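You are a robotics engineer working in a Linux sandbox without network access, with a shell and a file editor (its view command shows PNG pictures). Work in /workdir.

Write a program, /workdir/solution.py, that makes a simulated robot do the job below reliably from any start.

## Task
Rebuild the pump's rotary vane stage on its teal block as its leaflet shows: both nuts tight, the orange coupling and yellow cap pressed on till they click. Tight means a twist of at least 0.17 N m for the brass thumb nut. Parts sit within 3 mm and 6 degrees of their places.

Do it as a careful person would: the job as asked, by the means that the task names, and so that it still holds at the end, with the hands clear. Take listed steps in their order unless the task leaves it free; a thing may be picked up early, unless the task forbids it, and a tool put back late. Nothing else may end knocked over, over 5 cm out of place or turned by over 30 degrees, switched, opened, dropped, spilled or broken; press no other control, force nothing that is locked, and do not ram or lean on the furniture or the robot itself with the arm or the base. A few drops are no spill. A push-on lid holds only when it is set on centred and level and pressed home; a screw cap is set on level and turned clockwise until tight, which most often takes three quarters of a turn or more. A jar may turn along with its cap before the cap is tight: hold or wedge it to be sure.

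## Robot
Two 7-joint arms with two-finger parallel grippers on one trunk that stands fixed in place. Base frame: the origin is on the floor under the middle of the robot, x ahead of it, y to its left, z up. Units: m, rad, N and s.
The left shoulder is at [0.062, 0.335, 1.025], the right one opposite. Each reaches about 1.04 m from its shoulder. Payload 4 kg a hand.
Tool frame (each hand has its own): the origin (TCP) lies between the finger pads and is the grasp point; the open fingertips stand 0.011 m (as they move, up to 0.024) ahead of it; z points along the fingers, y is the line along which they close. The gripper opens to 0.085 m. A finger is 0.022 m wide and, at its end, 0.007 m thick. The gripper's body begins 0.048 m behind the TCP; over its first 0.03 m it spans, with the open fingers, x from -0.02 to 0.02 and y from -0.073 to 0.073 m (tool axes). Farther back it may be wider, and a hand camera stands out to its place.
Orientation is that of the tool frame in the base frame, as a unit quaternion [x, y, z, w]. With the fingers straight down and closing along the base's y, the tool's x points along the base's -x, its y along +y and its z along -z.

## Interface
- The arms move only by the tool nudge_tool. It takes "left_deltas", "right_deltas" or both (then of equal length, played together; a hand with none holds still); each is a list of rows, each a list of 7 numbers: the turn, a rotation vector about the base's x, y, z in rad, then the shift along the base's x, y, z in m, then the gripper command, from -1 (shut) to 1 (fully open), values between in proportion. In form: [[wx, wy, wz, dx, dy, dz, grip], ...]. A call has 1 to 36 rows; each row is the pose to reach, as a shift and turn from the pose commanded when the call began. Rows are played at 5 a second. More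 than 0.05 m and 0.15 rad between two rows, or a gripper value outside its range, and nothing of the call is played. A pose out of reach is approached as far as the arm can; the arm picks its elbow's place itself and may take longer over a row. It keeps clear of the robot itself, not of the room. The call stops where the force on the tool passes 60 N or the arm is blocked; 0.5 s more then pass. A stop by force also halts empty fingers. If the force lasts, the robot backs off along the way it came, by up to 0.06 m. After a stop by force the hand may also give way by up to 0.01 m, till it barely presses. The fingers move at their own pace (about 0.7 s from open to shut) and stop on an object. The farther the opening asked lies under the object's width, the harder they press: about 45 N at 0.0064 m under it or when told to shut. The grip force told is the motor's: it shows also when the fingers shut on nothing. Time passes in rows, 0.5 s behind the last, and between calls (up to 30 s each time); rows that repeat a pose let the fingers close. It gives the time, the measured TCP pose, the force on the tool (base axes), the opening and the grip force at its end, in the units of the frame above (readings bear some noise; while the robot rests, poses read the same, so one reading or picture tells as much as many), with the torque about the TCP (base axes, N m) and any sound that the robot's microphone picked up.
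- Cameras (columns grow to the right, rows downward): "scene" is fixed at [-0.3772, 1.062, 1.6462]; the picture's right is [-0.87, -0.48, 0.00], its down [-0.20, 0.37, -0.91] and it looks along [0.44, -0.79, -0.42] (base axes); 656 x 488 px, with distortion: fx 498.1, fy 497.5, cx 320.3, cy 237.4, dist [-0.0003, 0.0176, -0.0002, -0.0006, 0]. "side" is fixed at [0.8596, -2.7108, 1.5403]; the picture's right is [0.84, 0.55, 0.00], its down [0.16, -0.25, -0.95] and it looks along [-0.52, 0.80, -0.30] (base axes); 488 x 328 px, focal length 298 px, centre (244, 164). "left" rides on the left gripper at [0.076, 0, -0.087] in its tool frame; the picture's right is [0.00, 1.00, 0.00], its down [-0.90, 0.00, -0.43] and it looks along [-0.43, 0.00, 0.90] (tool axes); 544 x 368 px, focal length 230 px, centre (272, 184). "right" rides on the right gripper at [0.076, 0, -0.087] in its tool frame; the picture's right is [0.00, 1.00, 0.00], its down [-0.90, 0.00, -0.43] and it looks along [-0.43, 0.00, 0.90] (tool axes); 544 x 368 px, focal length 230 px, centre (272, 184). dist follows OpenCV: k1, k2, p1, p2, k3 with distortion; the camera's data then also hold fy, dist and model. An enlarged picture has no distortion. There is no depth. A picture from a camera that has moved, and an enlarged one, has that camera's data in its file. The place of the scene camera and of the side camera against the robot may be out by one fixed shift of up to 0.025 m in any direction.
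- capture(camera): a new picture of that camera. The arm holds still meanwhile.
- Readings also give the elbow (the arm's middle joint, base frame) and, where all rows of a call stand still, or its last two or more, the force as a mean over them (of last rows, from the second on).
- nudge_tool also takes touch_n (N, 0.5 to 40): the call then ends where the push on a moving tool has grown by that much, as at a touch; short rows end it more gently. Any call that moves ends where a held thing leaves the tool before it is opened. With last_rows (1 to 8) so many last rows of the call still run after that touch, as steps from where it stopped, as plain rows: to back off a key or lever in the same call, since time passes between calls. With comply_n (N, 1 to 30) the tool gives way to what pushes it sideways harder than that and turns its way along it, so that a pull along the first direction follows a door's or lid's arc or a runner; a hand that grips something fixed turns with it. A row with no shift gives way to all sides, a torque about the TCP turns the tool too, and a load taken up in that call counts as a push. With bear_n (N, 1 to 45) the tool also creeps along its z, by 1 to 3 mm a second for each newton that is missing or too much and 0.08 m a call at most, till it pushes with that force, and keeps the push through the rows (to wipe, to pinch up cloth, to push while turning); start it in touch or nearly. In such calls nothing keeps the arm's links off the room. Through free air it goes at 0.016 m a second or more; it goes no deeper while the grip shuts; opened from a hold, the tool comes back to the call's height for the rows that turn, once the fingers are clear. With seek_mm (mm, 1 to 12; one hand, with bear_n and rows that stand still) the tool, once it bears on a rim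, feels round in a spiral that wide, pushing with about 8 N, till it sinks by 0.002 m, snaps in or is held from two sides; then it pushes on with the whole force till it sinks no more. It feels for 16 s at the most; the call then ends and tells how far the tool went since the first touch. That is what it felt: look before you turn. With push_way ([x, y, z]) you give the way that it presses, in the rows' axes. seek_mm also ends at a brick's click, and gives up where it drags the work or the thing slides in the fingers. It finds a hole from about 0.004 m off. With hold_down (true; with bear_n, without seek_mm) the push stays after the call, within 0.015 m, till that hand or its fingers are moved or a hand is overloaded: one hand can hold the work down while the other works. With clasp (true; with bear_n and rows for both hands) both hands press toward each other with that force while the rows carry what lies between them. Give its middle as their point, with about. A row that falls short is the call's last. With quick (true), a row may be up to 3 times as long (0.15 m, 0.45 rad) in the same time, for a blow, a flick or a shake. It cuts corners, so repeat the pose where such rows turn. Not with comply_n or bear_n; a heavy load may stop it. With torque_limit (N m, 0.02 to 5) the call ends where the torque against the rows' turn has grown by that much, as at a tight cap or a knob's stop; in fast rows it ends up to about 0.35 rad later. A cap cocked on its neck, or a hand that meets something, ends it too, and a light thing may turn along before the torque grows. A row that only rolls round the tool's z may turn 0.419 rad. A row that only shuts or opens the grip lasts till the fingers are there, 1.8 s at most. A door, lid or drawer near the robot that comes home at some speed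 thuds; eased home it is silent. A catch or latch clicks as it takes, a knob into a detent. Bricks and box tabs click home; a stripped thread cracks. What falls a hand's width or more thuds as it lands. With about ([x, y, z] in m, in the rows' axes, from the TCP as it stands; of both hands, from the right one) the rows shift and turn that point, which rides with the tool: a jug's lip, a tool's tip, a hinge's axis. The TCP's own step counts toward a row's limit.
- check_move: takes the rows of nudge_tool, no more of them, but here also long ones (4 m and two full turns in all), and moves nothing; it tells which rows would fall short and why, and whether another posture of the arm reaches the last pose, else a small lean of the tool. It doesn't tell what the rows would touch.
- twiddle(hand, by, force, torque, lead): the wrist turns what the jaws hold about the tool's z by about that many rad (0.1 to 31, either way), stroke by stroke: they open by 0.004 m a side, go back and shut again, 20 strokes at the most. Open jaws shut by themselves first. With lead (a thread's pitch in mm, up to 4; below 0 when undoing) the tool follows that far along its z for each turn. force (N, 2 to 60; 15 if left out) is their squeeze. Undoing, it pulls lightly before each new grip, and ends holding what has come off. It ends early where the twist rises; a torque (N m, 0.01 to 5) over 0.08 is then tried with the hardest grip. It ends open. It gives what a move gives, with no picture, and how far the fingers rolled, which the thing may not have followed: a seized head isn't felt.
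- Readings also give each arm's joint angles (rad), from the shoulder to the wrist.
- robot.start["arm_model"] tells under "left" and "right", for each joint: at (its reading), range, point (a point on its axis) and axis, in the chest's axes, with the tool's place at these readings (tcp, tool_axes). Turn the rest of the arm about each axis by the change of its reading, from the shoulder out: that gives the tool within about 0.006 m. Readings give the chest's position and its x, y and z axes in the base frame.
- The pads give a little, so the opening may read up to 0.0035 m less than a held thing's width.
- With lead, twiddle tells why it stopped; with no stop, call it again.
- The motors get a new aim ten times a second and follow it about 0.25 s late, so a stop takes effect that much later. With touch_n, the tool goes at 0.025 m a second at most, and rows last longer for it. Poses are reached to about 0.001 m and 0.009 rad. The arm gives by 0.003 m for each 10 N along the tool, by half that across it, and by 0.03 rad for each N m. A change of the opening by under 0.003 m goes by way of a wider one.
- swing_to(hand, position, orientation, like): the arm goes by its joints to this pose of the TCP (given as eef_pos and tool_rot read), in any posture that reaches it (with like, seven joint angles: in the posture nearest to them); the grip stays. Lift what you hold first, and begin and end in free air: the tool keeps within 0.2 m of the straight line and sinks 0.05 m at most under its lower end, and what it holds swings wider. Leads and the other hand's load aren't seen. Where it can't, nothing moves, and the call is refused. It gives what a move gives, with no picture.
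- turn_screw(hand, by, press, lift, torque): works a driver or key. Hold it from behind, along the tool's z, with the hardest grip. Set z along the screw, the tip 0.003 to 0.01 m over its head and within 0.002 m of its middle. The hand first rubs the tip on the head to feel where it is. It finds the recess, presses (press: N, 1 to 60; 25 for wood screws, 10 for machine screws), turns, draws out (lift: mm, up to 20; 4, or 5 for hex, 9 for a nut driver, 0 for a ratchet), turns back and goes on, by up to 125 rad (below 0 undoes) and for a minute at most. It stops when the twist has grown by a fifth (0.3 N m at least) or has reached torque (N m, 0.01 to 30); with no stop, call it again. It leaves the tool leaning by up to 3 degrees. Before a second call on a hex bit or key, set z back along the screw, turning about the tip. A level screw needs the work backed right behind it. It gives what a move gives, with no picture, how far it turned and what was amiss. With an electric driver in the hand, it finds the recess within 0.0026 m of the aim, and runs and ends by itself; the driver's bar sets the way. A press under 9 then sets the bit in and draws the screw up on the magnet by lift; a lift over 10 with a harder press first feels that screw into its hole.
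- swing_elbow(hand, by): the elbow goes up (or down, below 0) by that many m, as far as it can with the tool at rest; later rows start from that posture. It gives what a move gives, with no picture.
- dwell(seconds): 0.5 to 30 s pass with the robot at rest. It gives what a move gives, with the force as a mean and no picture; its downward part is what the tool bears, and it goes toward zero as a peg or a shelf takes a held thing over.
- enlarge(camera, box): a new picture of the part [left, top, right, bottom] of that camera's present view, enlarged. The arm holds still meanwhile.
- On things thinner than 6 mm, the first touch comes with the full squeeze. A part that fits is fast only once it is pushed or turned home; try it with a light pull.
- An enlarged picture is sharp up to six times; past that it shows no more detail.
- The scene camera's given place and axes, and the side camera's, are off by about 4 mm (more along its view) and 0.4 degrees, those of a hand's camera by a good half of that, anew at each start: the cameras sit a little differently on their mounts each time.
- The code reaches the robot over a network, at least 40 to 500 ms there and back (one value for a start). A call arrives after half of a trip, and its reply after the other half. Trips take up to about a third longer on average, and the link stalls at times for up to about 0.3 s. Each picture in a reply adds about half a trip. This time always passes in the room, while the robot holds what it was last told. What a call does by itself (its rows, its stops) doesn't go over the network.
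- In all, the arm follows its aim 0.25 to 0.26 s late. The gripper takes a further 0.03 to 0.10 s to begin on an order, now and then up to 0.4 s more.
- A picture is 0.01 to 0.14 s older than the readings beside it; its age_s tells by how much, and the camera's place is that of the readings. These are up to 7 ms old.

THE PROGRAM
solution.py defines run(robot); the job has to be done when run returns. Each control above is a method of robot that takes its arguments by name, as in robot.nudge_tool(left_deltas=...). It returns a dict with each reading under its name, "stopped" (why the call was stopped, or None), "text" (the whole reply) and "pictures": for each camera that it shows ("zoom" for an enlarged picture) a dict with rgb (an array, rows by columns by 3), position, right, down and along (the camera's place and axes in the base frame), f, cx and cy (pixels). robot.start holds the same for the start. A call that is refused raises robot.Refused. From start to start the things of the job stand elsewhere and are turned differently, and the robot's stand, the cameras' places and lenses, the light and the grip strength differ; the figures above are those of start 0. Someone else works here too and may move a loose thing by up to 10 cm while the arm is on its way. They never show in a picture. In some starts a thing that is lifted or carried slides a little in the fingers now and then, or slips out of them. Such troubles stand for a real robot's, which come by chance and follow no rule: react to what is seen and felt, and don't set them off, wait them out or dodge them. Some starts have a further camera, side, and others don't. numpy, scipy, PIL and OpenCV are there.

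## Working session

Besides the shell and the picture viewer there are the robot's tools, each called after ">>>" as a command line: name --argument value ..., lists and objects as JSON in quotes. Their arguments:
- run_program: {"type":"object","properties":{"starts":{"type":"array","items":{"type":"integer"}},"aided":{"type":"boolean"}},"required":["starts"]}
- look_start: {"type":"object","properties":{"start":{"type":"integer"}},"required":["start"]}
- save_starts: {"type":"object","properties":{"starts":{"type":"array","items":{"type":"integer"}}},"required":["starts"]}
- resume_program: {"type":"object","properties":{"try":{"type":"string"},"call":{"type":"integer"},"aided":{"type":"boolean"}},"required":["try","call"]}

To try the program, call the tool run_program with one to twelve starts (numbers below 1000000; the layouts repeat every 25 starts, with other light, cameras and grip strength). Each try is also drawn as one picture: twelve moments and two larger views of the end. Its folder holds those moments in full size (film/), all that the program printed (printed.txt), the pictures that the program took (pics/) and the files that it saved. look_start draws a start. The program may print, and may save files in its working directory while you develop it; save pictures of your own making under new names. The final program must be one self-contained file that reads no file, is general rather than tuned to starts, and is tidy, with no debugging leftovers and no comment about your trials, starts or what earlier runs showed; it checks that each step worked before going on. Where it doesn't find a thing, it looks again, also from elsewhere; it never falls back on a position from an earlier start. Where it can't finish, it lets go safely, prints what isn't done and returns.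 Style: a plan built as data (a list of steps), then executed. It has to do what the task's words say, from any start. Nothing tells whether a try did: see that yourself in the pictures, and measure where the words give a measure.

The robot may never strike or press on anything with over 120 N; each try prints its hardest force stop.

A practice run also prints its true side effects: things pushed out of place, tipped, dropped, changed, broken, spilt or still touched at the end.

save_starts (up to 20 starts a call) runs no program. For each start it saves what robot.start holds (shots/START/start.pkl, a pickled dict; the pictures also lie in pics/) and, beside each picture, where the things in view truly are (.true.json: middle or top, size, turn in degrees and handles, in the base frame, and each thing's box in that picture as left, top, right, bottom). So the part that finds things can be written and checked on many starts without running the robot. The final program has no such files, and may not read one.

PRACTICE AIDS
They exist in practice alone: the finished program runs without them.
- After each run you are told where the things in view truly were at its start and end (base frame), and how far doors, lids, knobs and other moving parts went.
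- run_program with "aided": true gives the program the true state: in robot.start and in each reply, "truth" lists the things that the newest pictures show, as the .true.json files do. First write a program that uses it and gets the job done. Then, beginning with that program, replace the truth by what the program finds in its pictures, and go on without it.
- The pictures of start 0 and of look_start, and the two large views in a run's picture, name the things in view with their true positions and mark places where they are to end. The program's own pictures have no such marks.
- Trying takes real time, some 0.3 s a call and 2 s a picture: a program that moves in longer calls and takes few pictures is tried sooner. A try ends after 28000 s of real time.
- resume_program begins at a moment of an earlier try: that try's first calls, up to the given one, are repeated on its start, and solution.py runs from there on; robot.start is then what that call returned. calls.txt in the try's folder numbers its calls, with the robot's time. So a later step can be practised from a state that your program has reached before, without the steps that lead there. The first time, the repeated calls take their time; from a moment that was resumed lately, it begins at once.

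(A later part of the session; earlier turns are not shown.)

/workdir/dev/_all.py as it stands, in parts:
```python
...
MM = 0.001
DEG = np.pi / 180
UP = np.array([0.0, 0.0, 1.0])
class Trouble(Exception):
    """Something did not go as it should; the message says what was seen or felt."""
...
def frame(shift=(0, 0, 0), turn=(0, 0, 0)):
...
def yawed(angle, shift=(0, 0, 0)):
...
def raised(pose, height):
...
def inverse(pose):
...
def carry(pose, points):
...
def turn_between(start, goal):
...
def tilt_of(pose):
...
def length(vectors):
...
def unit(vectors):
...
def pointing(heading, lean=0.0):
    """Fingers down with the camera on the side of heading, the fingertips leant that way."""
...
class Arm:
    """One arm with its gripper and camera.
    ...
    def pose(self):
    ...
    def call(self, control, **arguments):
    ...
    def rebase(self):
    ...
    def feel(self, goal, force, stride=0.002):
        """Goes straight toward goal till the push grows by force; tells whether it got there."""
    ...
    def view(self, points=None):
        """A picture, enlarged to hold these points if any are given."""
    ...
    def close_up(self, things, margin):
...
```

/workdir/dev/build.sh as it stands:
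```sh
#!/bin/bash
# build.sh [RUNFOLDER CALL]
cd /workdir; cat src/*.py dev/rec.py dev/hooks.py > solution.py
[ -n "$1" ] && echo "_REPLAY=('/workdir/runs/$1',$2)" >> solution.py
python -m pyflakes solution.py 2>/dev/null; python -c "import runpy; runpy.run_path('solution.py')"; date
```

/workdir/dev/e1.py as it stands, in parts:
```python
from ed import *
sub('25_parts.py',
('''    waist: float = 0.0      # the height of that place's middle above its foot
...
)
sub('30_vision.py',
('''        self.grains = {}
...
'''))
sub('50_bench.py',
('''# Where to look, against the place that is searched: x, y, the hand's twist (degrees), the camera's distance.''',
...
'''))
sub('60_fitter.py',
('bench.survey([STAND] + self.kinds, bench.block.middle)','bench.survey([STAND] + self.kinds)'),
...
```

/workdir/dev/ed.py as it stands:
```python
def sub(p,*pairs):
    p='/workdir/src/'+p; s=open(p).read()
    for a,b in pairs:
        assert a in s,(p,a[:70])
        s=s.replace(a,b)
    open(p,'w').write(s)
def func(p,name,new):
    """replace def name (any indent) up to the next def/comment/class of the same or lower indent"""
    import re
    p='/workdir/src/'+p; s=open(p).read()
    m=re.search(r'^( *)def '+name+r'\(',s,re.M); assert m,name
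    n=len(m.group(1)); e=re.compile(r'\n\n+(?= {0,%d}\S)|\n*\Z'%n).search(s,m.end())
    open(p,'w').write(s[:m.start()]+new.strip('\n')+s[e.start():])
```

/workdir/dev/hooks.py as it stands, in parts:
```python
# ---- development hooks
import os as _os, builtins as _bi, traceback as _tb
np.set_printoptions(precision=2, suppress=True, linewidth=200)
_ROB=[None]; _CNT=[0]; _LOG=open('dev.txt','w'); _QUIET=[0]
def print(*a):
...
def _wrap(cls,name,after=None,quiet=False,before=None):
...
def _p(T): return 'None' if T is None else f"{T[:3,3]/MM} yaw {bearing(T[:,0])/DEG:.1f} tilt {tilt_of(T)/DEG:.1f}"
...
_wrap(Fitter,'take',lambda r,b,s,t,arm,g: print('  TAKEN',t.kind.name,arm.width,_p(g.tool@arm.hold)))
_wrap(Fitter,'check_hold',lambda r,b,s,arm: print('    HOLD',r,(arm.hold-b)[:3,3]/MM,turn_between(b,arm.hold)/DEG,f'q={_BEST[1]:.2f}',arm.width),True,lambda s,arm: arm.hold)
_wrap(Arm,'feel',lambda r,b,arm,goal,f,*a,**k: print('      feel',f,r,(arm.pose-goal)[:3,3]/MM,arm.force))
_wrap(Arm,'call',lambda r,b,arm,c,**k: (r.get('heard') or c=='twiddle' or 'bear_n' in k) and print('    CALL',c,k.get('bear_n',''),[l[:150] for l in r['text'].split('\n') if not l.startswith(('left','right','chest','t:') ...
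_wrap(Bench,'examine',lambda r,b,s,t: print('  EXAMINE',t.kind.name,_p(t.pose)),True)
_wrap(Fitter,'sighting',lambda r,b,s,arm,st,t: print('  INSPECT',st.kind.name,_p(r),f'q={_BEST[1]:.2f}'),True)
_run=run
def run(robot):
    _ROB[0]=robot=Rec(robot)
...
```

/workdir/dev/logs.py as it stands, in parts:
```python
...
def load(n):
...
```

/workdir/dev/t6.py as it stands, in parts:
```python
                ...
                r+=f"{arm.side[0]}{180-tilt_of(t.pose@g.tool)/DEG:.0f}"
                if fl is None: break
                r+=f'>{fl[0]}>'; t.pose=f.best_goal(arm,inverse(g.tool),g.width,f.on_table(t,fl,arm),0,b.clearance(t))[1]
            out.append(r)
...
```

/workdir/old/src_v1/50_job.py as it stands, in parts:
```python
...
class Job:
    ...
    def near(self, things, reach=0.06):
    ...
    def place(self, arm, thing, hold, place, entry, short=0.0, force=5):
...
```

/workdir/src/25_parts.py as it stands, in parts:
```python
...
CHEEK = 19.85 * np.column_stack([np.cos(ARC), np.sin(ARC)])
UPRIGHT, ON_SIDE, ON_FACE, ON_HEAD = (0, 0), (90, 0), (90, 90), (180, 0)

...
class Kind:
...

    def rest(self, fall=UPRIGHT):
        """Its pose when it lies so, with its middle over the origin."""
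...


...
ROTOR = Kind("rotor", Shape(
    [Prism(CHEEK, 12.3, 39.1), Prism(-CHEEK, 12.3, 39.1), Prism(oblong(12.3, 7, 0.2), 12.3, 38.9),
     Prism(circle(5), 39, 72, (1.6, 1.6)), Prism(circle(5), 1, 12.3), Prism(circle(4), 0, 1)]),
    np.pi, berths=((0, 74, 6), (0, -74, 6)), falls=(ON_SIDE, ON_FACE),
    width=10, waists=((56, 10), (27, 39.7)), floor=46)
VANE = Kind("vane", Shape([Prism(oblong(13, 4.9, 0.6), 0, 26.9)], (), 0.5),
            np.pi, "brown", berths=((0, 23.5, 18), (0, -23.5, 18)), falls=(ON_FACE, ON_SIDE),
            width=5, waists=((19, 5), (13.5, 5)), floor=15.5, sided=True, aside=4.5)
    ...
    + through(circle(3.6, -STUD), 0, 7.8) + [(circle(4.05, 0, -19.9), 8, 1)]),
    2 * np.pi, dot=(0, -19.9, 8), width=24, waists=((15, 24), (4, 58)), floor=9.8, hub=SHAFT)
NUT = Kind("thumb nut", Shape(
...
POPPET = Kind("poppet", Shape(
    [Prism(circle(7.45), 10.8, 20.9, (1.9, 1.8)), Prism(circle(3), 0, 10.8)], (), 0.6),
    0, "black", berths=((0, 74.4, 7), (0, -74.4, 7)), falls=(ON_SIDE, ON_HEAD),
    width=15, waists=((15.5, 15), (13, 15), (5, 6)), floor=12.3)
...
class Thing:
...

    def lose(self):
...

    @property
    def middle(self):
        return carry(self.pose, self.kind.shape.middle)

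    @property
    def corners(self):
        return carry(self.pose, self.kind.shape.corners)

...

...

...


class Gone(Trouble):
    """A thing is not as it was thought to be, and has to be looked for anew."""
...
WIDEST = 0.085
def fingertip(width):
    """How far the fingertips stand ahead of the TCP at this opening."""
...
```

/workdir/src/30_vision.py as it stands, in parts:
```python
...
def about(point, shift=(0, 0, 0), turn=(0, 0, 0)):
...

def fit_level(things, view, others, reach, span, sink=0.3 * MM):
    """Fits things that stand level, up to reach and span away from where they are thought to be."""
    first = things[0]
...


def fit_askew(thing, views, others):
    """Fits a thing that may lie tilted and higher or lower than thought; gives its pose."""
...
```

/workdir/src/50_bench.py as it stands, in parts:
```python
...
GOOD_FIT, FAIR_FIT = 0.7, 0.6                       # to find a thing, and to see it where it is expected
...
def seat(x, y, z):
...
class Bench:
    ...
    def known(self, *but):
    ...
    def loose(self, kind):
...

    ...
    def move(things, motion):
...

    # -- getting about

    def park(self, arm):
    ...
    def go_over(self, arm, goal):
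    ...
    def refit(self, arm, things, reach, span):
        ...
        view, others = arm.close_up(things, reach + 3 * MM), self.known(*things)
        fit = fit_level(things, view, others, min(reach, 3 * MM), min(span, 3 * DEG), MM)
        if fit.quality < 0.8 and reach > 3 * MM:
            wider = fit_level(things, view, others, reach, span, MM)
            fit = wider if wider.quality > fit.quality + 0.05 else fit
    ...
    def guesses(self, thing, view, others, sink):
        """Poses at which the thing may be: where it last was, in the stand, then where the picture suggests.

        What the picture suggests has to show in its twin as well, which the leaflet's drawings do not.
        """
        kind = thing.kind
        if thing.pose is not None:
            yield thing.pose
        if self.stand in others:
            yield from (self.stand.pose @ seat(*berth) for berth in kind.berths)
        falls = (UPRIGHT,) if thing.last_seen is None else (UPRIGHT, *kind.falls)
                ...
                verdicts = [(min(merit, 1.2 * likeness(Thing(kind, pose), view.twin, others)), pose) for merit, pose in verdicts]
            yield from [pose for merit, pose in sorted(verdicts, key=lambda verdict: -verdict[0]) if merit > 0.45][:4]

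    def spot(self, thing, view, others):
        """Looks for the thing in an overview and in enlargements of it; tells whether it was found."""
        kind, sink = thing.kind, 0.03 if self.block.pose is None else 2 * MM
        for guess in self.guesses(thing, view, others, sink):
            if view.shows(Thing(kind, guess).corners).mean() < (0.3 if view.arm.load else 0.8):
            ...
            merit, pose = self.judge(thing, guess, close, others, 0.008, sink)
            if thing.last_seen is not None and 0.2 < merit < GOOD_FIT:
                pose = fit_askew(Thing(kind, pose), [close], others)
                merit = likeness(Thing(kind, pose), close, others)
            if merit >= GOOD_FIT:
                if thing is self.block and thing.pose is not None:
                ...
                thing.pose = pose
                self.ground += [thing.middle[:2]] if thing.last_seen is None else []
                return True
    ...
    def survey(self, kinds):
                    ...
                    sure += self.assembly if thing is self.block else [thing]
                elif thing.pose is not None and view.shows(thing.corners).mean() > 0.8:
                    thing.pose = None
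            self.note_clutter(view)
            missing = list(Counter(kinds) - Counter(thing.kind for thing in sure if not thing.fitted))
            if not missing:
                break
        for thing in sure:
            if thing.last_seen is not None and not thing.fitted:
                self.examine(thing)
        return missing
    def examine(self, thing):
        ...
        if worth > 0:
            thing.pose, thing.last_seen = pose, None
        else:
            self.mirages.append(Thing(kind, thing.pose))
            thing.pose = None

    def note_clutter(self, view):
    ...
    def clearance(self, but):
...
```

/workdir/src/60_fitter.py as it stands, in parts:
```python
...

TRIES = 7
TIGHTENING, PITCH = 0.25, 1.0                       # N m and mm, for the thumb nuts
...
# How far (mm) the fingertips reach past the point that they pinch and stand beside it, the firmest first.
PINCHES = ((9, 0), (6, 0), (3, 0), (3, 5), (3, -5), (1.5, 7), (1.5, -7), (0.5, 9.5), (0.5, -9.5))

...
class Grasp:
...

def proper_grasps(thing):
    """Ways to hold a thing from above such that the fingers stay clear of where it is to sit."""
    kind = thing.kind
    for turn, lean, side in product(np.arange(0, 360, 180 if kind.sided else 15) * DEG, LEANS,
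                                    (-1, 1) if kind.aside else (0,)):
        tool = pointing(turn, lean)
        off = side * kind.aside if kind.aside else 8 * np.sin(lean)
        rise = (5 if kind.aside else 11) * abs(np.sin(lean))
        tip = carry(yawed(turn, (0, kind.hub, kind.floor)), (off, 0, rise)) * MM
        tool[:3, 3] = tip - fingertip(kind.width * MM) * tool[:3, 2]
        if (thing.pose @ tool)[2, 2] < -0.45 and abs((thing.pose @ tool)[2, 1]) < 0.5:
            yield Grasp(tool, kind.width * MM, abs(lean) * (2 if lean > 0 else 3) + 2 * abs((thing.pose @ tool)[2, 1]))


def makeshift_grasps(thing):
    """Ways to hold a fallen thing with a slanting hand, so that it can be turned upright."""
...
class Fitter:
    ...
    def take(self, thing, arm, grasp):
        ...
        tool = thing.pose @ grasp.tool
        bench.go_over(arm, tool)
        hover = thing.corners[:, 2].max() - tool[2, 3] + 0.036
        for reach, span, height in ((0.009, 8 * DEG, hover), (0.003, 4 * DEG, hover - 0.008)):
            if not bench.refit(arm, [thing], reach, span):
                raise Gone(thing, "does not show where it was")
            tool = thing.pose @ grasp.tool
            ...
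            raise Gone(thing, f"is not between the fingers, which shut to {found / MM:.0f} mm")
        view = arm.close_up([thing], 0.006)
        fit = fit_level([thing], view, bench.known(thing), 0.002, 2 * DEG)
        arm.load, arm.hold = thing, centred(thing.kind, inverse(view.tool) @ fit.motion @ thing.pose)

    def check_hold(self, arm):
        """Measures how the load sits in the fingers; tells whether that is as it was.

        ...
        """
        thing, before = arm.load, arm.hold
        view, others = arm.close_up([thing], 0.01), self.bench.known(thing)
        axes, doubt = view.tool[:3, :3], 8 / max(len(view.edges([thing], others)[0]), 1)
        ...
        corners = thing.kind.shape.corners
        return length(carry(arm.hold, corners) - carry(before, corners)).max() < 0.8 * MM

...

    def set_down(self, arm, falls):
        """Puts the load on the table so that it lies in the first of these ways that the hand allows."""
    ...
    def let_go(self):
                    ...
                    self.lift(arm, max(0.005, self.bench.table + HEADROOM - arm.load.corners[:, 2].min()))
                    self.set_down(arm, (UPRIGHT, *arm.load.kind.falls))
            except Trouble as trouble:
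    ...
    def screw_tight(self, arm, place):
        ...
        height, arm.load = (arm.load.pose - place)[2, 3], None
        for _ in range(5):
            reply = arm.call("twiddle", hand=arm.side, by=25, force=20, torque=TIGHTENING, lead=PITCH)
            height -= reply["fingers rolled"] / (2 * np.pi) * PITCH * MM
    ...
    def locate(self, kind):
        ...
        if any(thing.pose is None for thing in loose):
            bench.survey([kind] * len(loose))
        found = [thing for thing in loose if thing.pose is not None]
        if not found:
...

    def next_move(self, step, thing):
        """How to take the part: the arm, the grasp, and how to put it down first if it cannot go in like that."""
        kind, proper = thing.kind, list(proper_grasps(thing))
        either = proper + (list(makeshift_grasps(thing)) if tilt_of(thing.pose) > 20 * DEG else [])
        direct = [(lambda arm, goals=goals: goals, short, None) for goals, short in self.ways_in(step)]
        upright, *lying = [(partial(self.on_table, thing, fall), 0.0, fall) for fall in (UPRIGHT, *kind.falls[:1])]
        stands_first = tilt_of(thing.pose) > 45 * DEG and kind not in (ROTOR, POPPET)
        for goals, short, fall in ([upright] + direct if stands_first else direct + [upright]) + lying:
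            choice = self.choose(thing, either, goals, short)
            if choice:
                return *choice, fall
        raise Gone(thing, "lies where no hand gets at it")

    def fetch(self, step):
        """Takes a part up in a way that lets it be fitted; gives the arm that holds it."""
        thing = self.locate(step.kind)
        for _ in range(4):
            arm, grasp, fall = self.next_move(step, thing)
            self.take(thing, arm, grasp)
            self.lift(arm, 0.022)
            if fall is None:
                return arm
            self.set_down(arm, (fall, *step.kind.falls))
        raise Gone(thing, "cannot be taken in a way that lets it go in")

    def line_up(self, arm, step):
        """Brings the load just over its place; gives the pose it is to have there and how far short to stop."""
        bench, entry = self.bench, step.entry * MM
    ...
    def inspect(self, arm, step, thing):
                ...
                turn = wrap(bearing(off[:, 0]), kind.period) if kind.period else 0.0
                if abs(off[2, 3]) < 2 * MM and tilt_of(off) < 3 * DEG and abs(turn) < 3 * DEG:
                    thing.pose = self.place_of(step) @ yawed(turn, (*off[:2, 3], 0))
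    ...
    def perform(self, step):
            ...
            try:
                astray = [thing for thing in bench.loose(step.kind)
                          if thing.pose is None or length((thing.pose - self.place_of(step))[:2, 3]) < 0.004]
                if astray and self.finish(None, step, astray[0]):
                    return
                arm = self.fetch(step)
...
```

View /workdir/dev/m.png

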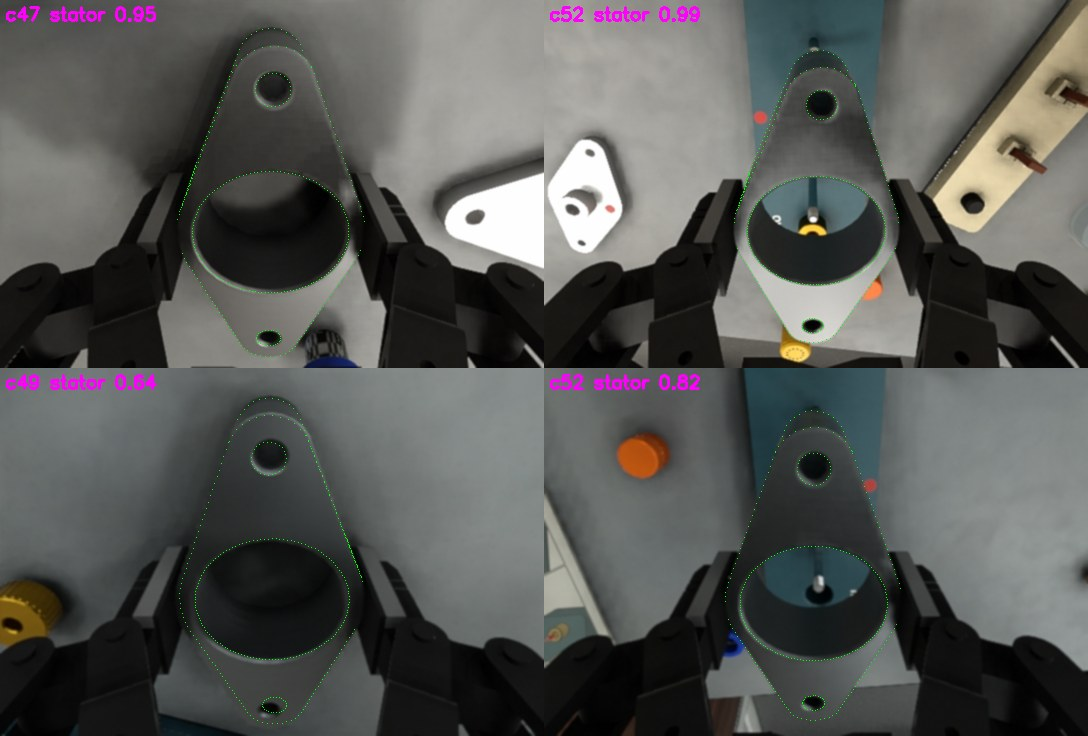

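```bash
cd /workdir/dev; cat > e2.py <<'E'
from ed import *
sub('25_parts.py',
('UPRIGHT, ON_SIDE, ON_FACE, ON_HEAD = (0, 0), (90, 0), (90, 90), (180, 0)','UPRIGHT, ON_SIDE, ON_FACE, TOPPLING, ON_HEAD = (0, 0), (90, 0), (90, 90), (105, 0), (180, 0)'),
('waists=((15, 24), (4, 58)), ',''),
('berths=((0, 74.4, 7), (0, -74.4, 7))','berths=((0, 74.4, 6.7), (0, -74.4, 6.7))'),
('''    def rest(self, fall=UPRIGHT):''','''    @property
    def landings(self):
        """The ways in which it may be put down, those nearest to upright first."""
        return UPRIGHT, *self.falls[:-1], *[TOPPLING] * (ON_HEAD in self.falls), *self.falls[-1:]

    def rest(self, fall=UPRIGHT):'''))
sub('30_vision.py',('sink=0.3 * MM):','sink=0.0):'),
('''    """Fits things that stand level, up to reach and span away from where they are thought to be."""''',
'''    """Fits things that stand level and may be shifted by reach, turned by span and higher or lower by sink."""'''))
sub('50_bench.py',
('min(span, 3 * DEG), MM)','min(span, 3 * DEG))'),('others, reach, span, MM)','others, reach, span)'),
('''    # -- getting about
''','''    def settle(self, thing):
        """A thing that is all but on the table is on it."""
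        gap = thing.corners[:, 2].min() - self.table
        thing.pose = raised(thing.pose, -gap if gap < 5 * MM else 0)

    # -- getting about
'''),
('''        """Poses at which the thing may be: where it last was, in the stand, then where the picture suggests.

        What the picture suggests has to show in its twin as well, which the leaflet's drawings do not.
''','''        """Poses at which the thing may be, each with the fit that it takes to be sure of it.

        It may be where it last was, in the stand, or where the picture suggests. The latter has
        to show in the picture's twin as well, which the leaflet's drawings do not.
'''),
('''            yield thing.pose
''','''            yield thing.pose, FAIR_FIT
'''),
('yield from (self.stand.pose @ seat(*berth) for berth in kind.berths)','yield from ((self.stand.pose @ seat(*berth), FAIR_FIT) for berth in kind.berths)'),
('''            yield from [pose for merit, pose in sorted(verdicts, key=lambda verdict: -verdict[0]) if merit > 0.45][:4]''',
'''            verdicts.sort(key=lambda verdict: -verdict[0])
            yield from ((pose, GOOD_FIT) for merit, pose in verdicts[:4] if merit > 0.45)'''),
('''        kind, sink = thing.kind, 0.03 if self.block.pose is None else 2 * MM
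        for guess in''','''        kind, astray = thing.kind, thing.last_seen is not None
        sink = 0.03 if self.block.pose is None else 2 * MM * astray
        for guess, enough in'''),
('if thing.last_seen is not None and 0.2 < merit < GOOD_FIT:','if astray and 0.2 < merit < enough:'),
('''                pose = fit_askew(Thing(kind, pose), [close], others)
''','''                pose, enough = fit_askew(Thing(kind, pose), [close], others), GOOD_FIT
'''),
('if merit >= GOOD_FIT:','if merit >= enough:'),
('[thing.middle[:2]] if thing.last_seen is None else []','[] if astray else [thing.middle[:2]]'),
('''.mean() > 0.8:
                    thing.pose = None
''','''.mean() > 0.8:
                    thing.lose()
'''),
('''            thing.pose, thing.last_seen = pose, None
''','''            thing.pose, thing.last_seen = pose, None
            self.settle(thing)
'''))
func('60_fitter.py','proper_grasps','''
def proper_grasps(thing):
    """Ways to hold a thing from above such that the fingers stay clear of where it is to sit."""
    kind = thing.kind
    for turn, lean, side, higher in product(np.arange(0, 360, 180 if kind.sided else 15) * DEG, LEANS,
                                            (-1, 1) if kind.aside else (0,), (0, 1.5)):
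        tool = pointing(turn, lean)
        off = side * kind.aside if kind.aside else 8 * np.sin(lean)
        rise = (5 if kind.aside else 11) * abs(np.sin(lean)) + higher
        tip = carry(yawed(turn, (0, kind.hub, kind.floor)), (off, 0, rise)) * MM
        tool[:3, 3] = tip - fingertip(kind.width * MM) * tool[:3, 2]
        _, cant, plunge = abs((thing.pose @ tool)[2, 1]), *(thing.pose @ tool)[2, 1:3]
        if plunge < -0.45 and abs(cant) < 0.5:
            yield Grasp(tool, kind.width * MM, abs(lean) * (2 if lean > 0 else 3) + 2 * abs(cant) + 0.6 * higher)
'''.replace("_, cant, plunge = abs((thing.pose @ tool)[2, 1]), *(thing.pose @ tool)[2, 1:3]","cant, plunge = (thing.pose @ tool)[2, 1:3]"))
func('60_fitter.py','makeshift_grasps','''
def pinches(thing):
    """Points at which a fallen thing can be pinched, each with the line along which to close and its width."""
    kind, axes = thing.kind, thing.pose[:3, :3].T
    for height, width in kind.waists:
        point = carry(thing.pose, height * MM * UP)
        if kind.sided:
            yield from ((point, axes[k], kind.shape.size[k]) for k in (0, 1) if abs(axes[k, 2]) < 0.5)
        elif abs(axes[2, 2]) < 0.95:
            yield point, unit(np.cross(UP, axes[2])), width * MM
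        else:
            yield from ((point, pose[:3, 1], width * MM) for pose in alike(thing.pose, 30 * DEG)[:6])
    if abs(axes[2, 2]) < 0.35 and kind.shape.size[2] < WIDEST - SPARE_TO_TAKE:
        yield thing.middle, axes[2], kind.shape.size[2]


def makeshift_grasps(thing):
    """Ways to hold a fallen thing, so that it can be turned upright or at least brought into the open."""
    for (point, line, width), sign, lean, (rank, (past, beside)) in product(
            pinches(thing), (1, -1), np.array([0, 20, -20, 35, -30, -38, 45, 52, 60]) * DEG, enumerate(BITES)):
        across = unit(np.cross(UP, sign * line))
        tool = frame(point)
        tool[:3, :3] = np.column_stack([across, sign * line, np.cross(across, sign * line)])
        tool = tool @ frame(turn=(0, lean, 0)) @ frame((beside * MM, 0, past * MM - fingertip(width)))
        yield Grasp(inverse(thing.pose) @ tool, width, 0.35 * rank + lean ** 2)
''')
func('60_fitter.py','centred','''
def edge_on(arm):
    """A vane that is held by its faces shows the camera too little to be measured."""
    return arm.load.kind is VANE and arm.width < 8 * MM


def centred(kind, hold):
    """A vane lies flat between the pads, which is surer than what the picture tells of it."""
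    if kind is VANE:
        middle, face = carry(hold, kind.shape.middle), hold[:3, abs(hold[1, :3]).argmax()]
        return about(middle, (0, -middle[1], 0), np.cross(face, (0, np.sign(face[1]), 0))) @ hold
    return hold
''')
sub('60_fitter.py',
('PINCHES =','BITES ='),('TRIES = 7','TRIES = 9'),
('''        bench.go_over(arm, tool)
        hover =''','''        try:
            bench.go_over(arm, tool)
        except Trouble as trouble:
            raise Gone(thing, f"cannot be reached: {trouble}") from trouble
        hover ='''),
('''        view = arm.close_up([thing], 0.006)
        fit = fit_level([thing], view, bench.known(thing), 0.002, 2 * DEG)
        arm.load, arm.hold = thing, centred(thing.kind, inverse(view.tool) @ fit.motion @ thing.pose)
''','''        view = arm.close_up([thing], 0.006)
        arm.load = thing
        if not edge_on(arm):
            bench.move([thing], fit_level([thing], view, bench.known(thing), 0.002, 3 * DEG).motion)
        arm.hold = centred(thing.kind, inverse(view.tool) @ thing.pose)
'''),
('''        thing, before = arm.load, arm.hold
''','''        if edge_on(arm):
            return True
        thing, before = arm.load, arm.hold
'''),
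('.max() < 0.8 * MM','.max() < 1.5 * MM'),
('''                self.set_down(arm, (UPRIGHT, *arm.load.kind.falls))''','''                self.set_down(arm)'''),
('''self.set_down(arm, (fall, *step.kind.falls))''','''self.set_down(arm)'''),
('for _ in range(5):\n            reply = arm.call("twiddle"','for _ in range(8):\n            reply = arm.call("twiddle"'),
('''            bench.survey([kind] * len(loose))
''','''            for thing in loose:
                if thing.pose is None and thing.last_seen is None:
                    thing.last_seen = bench.block.middle
            bench.survey([kind] * len(loose))
'''),
('if abs(off[2, 3]) < 2 * MM and','if abs(off[2, 3]) < (5 if kind is VANE else 2.5) * MM and'),
('''                astray = [thing for thing in bench.loose(step.kind)
                          if thing.pose is None or length((thing.pose - self.place_of(step))[:2, 3]) < 0.004]
                if astray and self.finish(None, step, astray[0]):
''','''                near = [thing for thing in bench.loose(step.kind) if thing.may_be_at(self.place_of(step))]
                if near and self.finish(None, step, near[0]):
'''))
sub('25_parts.py',('''    @property
    def middle(self):
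        return carry(self.pose''','''    def may_be_at(self, place):
        if self.pose is not None:
            return length((self.pose - place)[:2, 3]) < 0.004
        return self.last_seen is not None and length((self.last_seen - place[:3, 3])[:2]) < 0.05

    @property
    def middle(self):
        return carry(self.pose'''))
func('60_fitter.py','set_down','''
    def set_down(self, arm):
        """Puts the load on the table, as near to upright as the hand allows."""
        bench, thing = self.bench, arm.load
        for fall in thing.kind.landings:
            _, goal = self.best_goal(arm, arm.hold, arm.width, self.on_table(thing, fall, arm), 2 * MM,
                                     bench.clearance(thing))
            if goal is not None:
                break
        else:
            raise Trouble(f"there is no place to put the {thing.kind.name} down")
        bench.go_over(arm, goal @ inverse(arm.hold))
        for height in (0.015, -0.003):
            with suppress(Trouble):
                self.check_hold(arm)
            if not arm.feel(raised(goal @ inverse(arm.hold), height), 4, 0.004 if height > 0 else 0.002):
                break
        self.release(arm)
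        thing.pose = goal
        if fall != UPRIGHT:
            bench.examine(thing)
''')
func('60_fitter.py','next_move','''
    def next_move(self, step, thing):
        """How to take the part: the arm, the grasp, and whether it can go in like that or has to be put down."""
        kind, grasps = thing.kind, list(proper_grasps(thing))
        grasps += makeshift_grasps(thing) if tilt_of(thing.pose) > 20 * DEG else []
        direct = [(lambda arm, goals=goals: goals, short, True) for goals, short in self.ways_in(step)]
        upright, *lying = [(partial(self.on_table, thing, fall), 0.0, False) for fall in kind.landings]
        stands_first = tilt_of(thing.pose) > 30 * DEG and kind not in (ROTOR, POPPET)
        for goals, short, goes_in in ([upright] + direct if stands_first else direct + [upright]) + lying:
            choice = self.choose(thing, grasps, goals, short)
            if choice:
                return *choice, goes_in
        raise Gone(thing, "lies where no hand gets at it")
''')
func('60_fitter.py','fetch','''
    def fetch(self, step):
        """Takes a part up in a way that lets it be fitted; gives the arm that holds it."""
        thing = self.locate(step.kind)
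        for _ in range(5):
            arm, grasp, goes_in = self.next_move(step, thing)
            self.take(thing, arm, grasp)
            self.lift(arm, 0.022)
            if goes_in:
                return arm
            self.set_down(arm)
            thing = self.locate(step.kind) if thing.pose is None else thing
        raise Gone(thing, "cannot be taken in a way that lets it go in")
''')
sub('50_bench.py',('''            self.mirages.append(Thing(kind, thing.pose))
            thing.pose = None
''','''            self.mirages += [Thing(kind, thing.pose)] if thing.last_seen is not None else []
            thing.pose, thing.last_seen = None, thing.middle if thing.last_seen is None else thing.last_seen
'''))
E
python e2.py; python - <<'E'
import re
s=open('/workdir/dev/t6.py').read()
s=s.replace("if fl is None: break","if fl: break").replace("""r+=f'>{fl[0]}>'; t.pose=f.best_goal(arm,inverse(g.tool),g.width,f.on_table(t,fl,arm),0,b.clearance(t))[1]""",
"""fl,t.pose=next((fl,p) for fl in t.kind.landings if (p:=f.best_goal(arm,inverse(g.tool),g.width,f.on_table(t,fl,arm),0.002,b.clearance(t))[1]) is not None); r+=f'>{fl[0]}>'""")
open('/workdir/dev/t6.py','w').write(s)
E
(timeout 550 python t6.py f 0 4 > o1.txt 2>&1; python t6.py n 0 2 4 22 >> o1.txt) & timeout 550 python t6.py f 9 17; wait; cat o1.txt
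```

```text
9 rotor90:r35 rotor90:l30>0>l0 vane90:l30>0>l0 vane90:l0>90>l50>0>l0 vane90:r35>0>r0 vane90:l35>0>l0 b nut90:r30>0>r0 b nut47:r20>0>l0 b nut180:l30>90>l30>0>r0 b nut90:r38>0>l0 b nut47:r39>0>l0 b nut180:r30>90>r30>0>l0 pling90:r38>0>l0 pling180:r30>90>r38>0>l0 ainer76:r20>0>l0 ainer180:r20>105>r52>0>l0 oppet90:r60 oppet180:r30>90>r52 cap90:l30>0>l0 cap180:l30>90>l35>0>l0 85s
17 rotor90:l45 rotor90:r30 vane90:r0>90>r45>0>r0 vane90:r50>0>r0 vane90:r30>0>r0 vane90:r50>0>r0 b nut90:l30>0>r0 b nut47:r47>0>r0 b nut180:r30>90>r30>0>r0 b nut90:r38>0>r0 b nut47:r47>0>r0 b nut180:l30>90>l30>0>r0 pling90:r30>0>r0 pling180:l30>90>l38>0>r0 ainer76:l20>0>l0 ainer180:l52>76>l20>0>l0 oppet90:r60 oppet180:r38>90>r52 cap90:r30>0>r0 cap180:r30>90>r30>0>r0 67s
0 rotor90:l30 rotor90:l30 vane90:l30>0>l0 vane90:l0>90>l50>0>l0 vane90:l30>0>l0 vane90:l35>0>l0 b nut90:l30>0>l0 b nut47:l39>0>l0 b nut180:l20>105>l52>0>l0 b nut90:l30>0>l8 b nut47:l47>0>l8 b nut180:r52>90>r30>0>l8 pling90:r45>0>l8 pling180:l20>105>l52>0>l8 ainer76:r20>0>l8 ainer180:l60>76>l20>0>l8 oppet90:r52 oppet180:r20>105>r52 cap90:l30>0>l0 cap180:l30>90>l30>0>l0 67s
4 rotor90:r35 rotor90:r0>90>r30 vane90:l45>0>l0 vane90:l35>0>l0 vane90:r30>0>r0 vane90:r50>0>l0 b nut90:l30>0>l0 b nut47:r47>0>l0 b nut180:r30>90>r30>0>l0 b nut90:r30>0>r0 b nut47:r20>0>l0 b nut180:l30>90>l45>0>l0 pling90:r38>0>r0 pling180:r30>90>r38>0>r0 ainer76:l20>0>l0 ainer180:r20>105>r52>0>l0 oppet90:r0>90>r45 oppet180:r30>90>r52 cap90:r30>0>r0 cap180:r30>90>r30>0>r0 101s
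0 tator:l0 rotor:l24 vane:l16 vane:l16>0>l0 cover:l0 b nut:l0 b nut:l8 pling:l8 ainer:l8 oppet:r8 cap:l0 1s
2 tator:l0 rotor:l16 vane:l16 vane:l16 cover:l0 b nut:r8 b nut:l0 pling:l0 ainer:l0 oppet:l0 cap:l0 1s
4 tator:l0 rotor:r24 vane:r24 vane:l24 cover:l0 b nut:l0 b nut:l0 pling:l8 ainer:r0 oppet:r0 cap:r0 1s
22 tator:l0 rotor:r24 vane:r16 vane:l32 cover:r0 b nut:r0 b nut:r0 pling:r0 ainer:l0 oppet:r8 cap:r8 1s
```

```bash
cd /workdir/dev; cat > e3.py <<'E'
from ed import *
sub('50_bench.py',('''            self.mirages += [Thing(kind, thing.pose)] if thing.last_seen is not None else []
            thing.pose, thing.last_seen = None, thing.middle if thing.last_seen is None else thing.last_seen
''','''            self.mirages.append(Thing(kind, thing.pose))
            thing.pose = None
'''),
('''            if not missing:
                break
''','''            if not missing:
                break
        else:
            self.mirages.clear()
'''))
sub('60_fitter.py',('''        if fall != UPRIGHT:
''','''        if fall != UPRIGHT:
            thing.last_seen = thing.middle
'''))
E
python e3.py; python - <<'E'
p='/workdir/dev/hooks.py'; s=open(p).read()
s=s.replace("_run=run\n",'''import sys as _sys
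_B=[]; _SN=open('snaps.pkl','wb'); _CL=[None]
_wrap(Bench,'__init__',lambda r,b,s,*a: _B.append(s))
def _snap(r,b,arm,*a):
    fr=_sys._getframe(); names=[]
    while fr: names.append(fr.f_code.co_name); fr=fr.f_back
    b=_B[0]
    _pk.dump((_ROB[0].n,dict(side=arm.side,width=arm.width,mount=arm.mount,table=b.table,hold=arm.hold,load=b.things.index(arm.load) if arm.load else None,
      things=[(t.kind.name,t.pose,t.fitted,t.last_seen) for t in b.things],clutter=None if b.clutter is _CL[0] else b.clutter,ground=list(b.ground),why=[x for x in names if x not in('g','_snap','close_up')][0])),_SN); _SN.flush(); _CL[0]=b.clutter
_wrap(Arm,'view',_snap)
# recovery drill: the test itself opens the fingers on the way
_DROP=0; _DONE=set(); _RNG=[]
_play=Arm.play
def _dplay(arm,poses,free=True,**k):
    if _DROP and arm.load and len(poses)>8 and not k and _sys._getframe(1).f_code.co_name=='travel' and arm.load not in _DONE:
        if not _RNG: _RNG.append(np.random.default_rng(int(arm.lens['rgb'].sum())+_SEED))
        _DONE.add(arm.load)
        if _RNG[0].random()<_DROP:
            n=int(_RNG[0].integers(2,len(poses)+1)); g=2*(arm.width+0.012)/WIDEST-1; load,arm.load=arm.load,None
            rows=[[*map(float,(*turn_between(arm.aim,p),*(p-arm.aim)[:3,3],g if i>=n-2 else -1))] for i,p in enumerate(poses[:n+1])]
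            arm.call('nudge_tool',**{arm.side+'_deltas':rows}); arm.rebase(); load.pose=arm.pose@arm.hold
            raise Gone(load,f'DRILL dropped in row {n} of {len(poses)} at {load.middle/MM}')
    return _play(arm,poses,free,**k)
Arm.play=_dplay; _SEED=0
_run=run
''')
s=s.replace("_wrap(Fitter,'check_hold',lambda r,b,s,arm: print(","_wrap(Fitter,'check_hold',lambda r,b,s,arm: edge_on(arm) or print(")
s=s.replace("import os as _os,","_wrapped=0\nimport os as _os,")
s=s.replace("_wrap(Bench,'examine'","_wrap(Fitter,'set_down',lambda r,b,s,arm: print('  SETDOWN',b.kind.name,_p(b.pose)),before=lambda s,arm: arm.load)\n_wrap(Bench,'examine'")
open(p,'w').write(s)
E
./build.sh; df -h /workdir | tail -1; du -sh ../runs
```

```text
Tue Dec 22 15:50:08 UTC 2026
/dev/vda        252G  2.5G   79G   3% /
1015M	../runs
```

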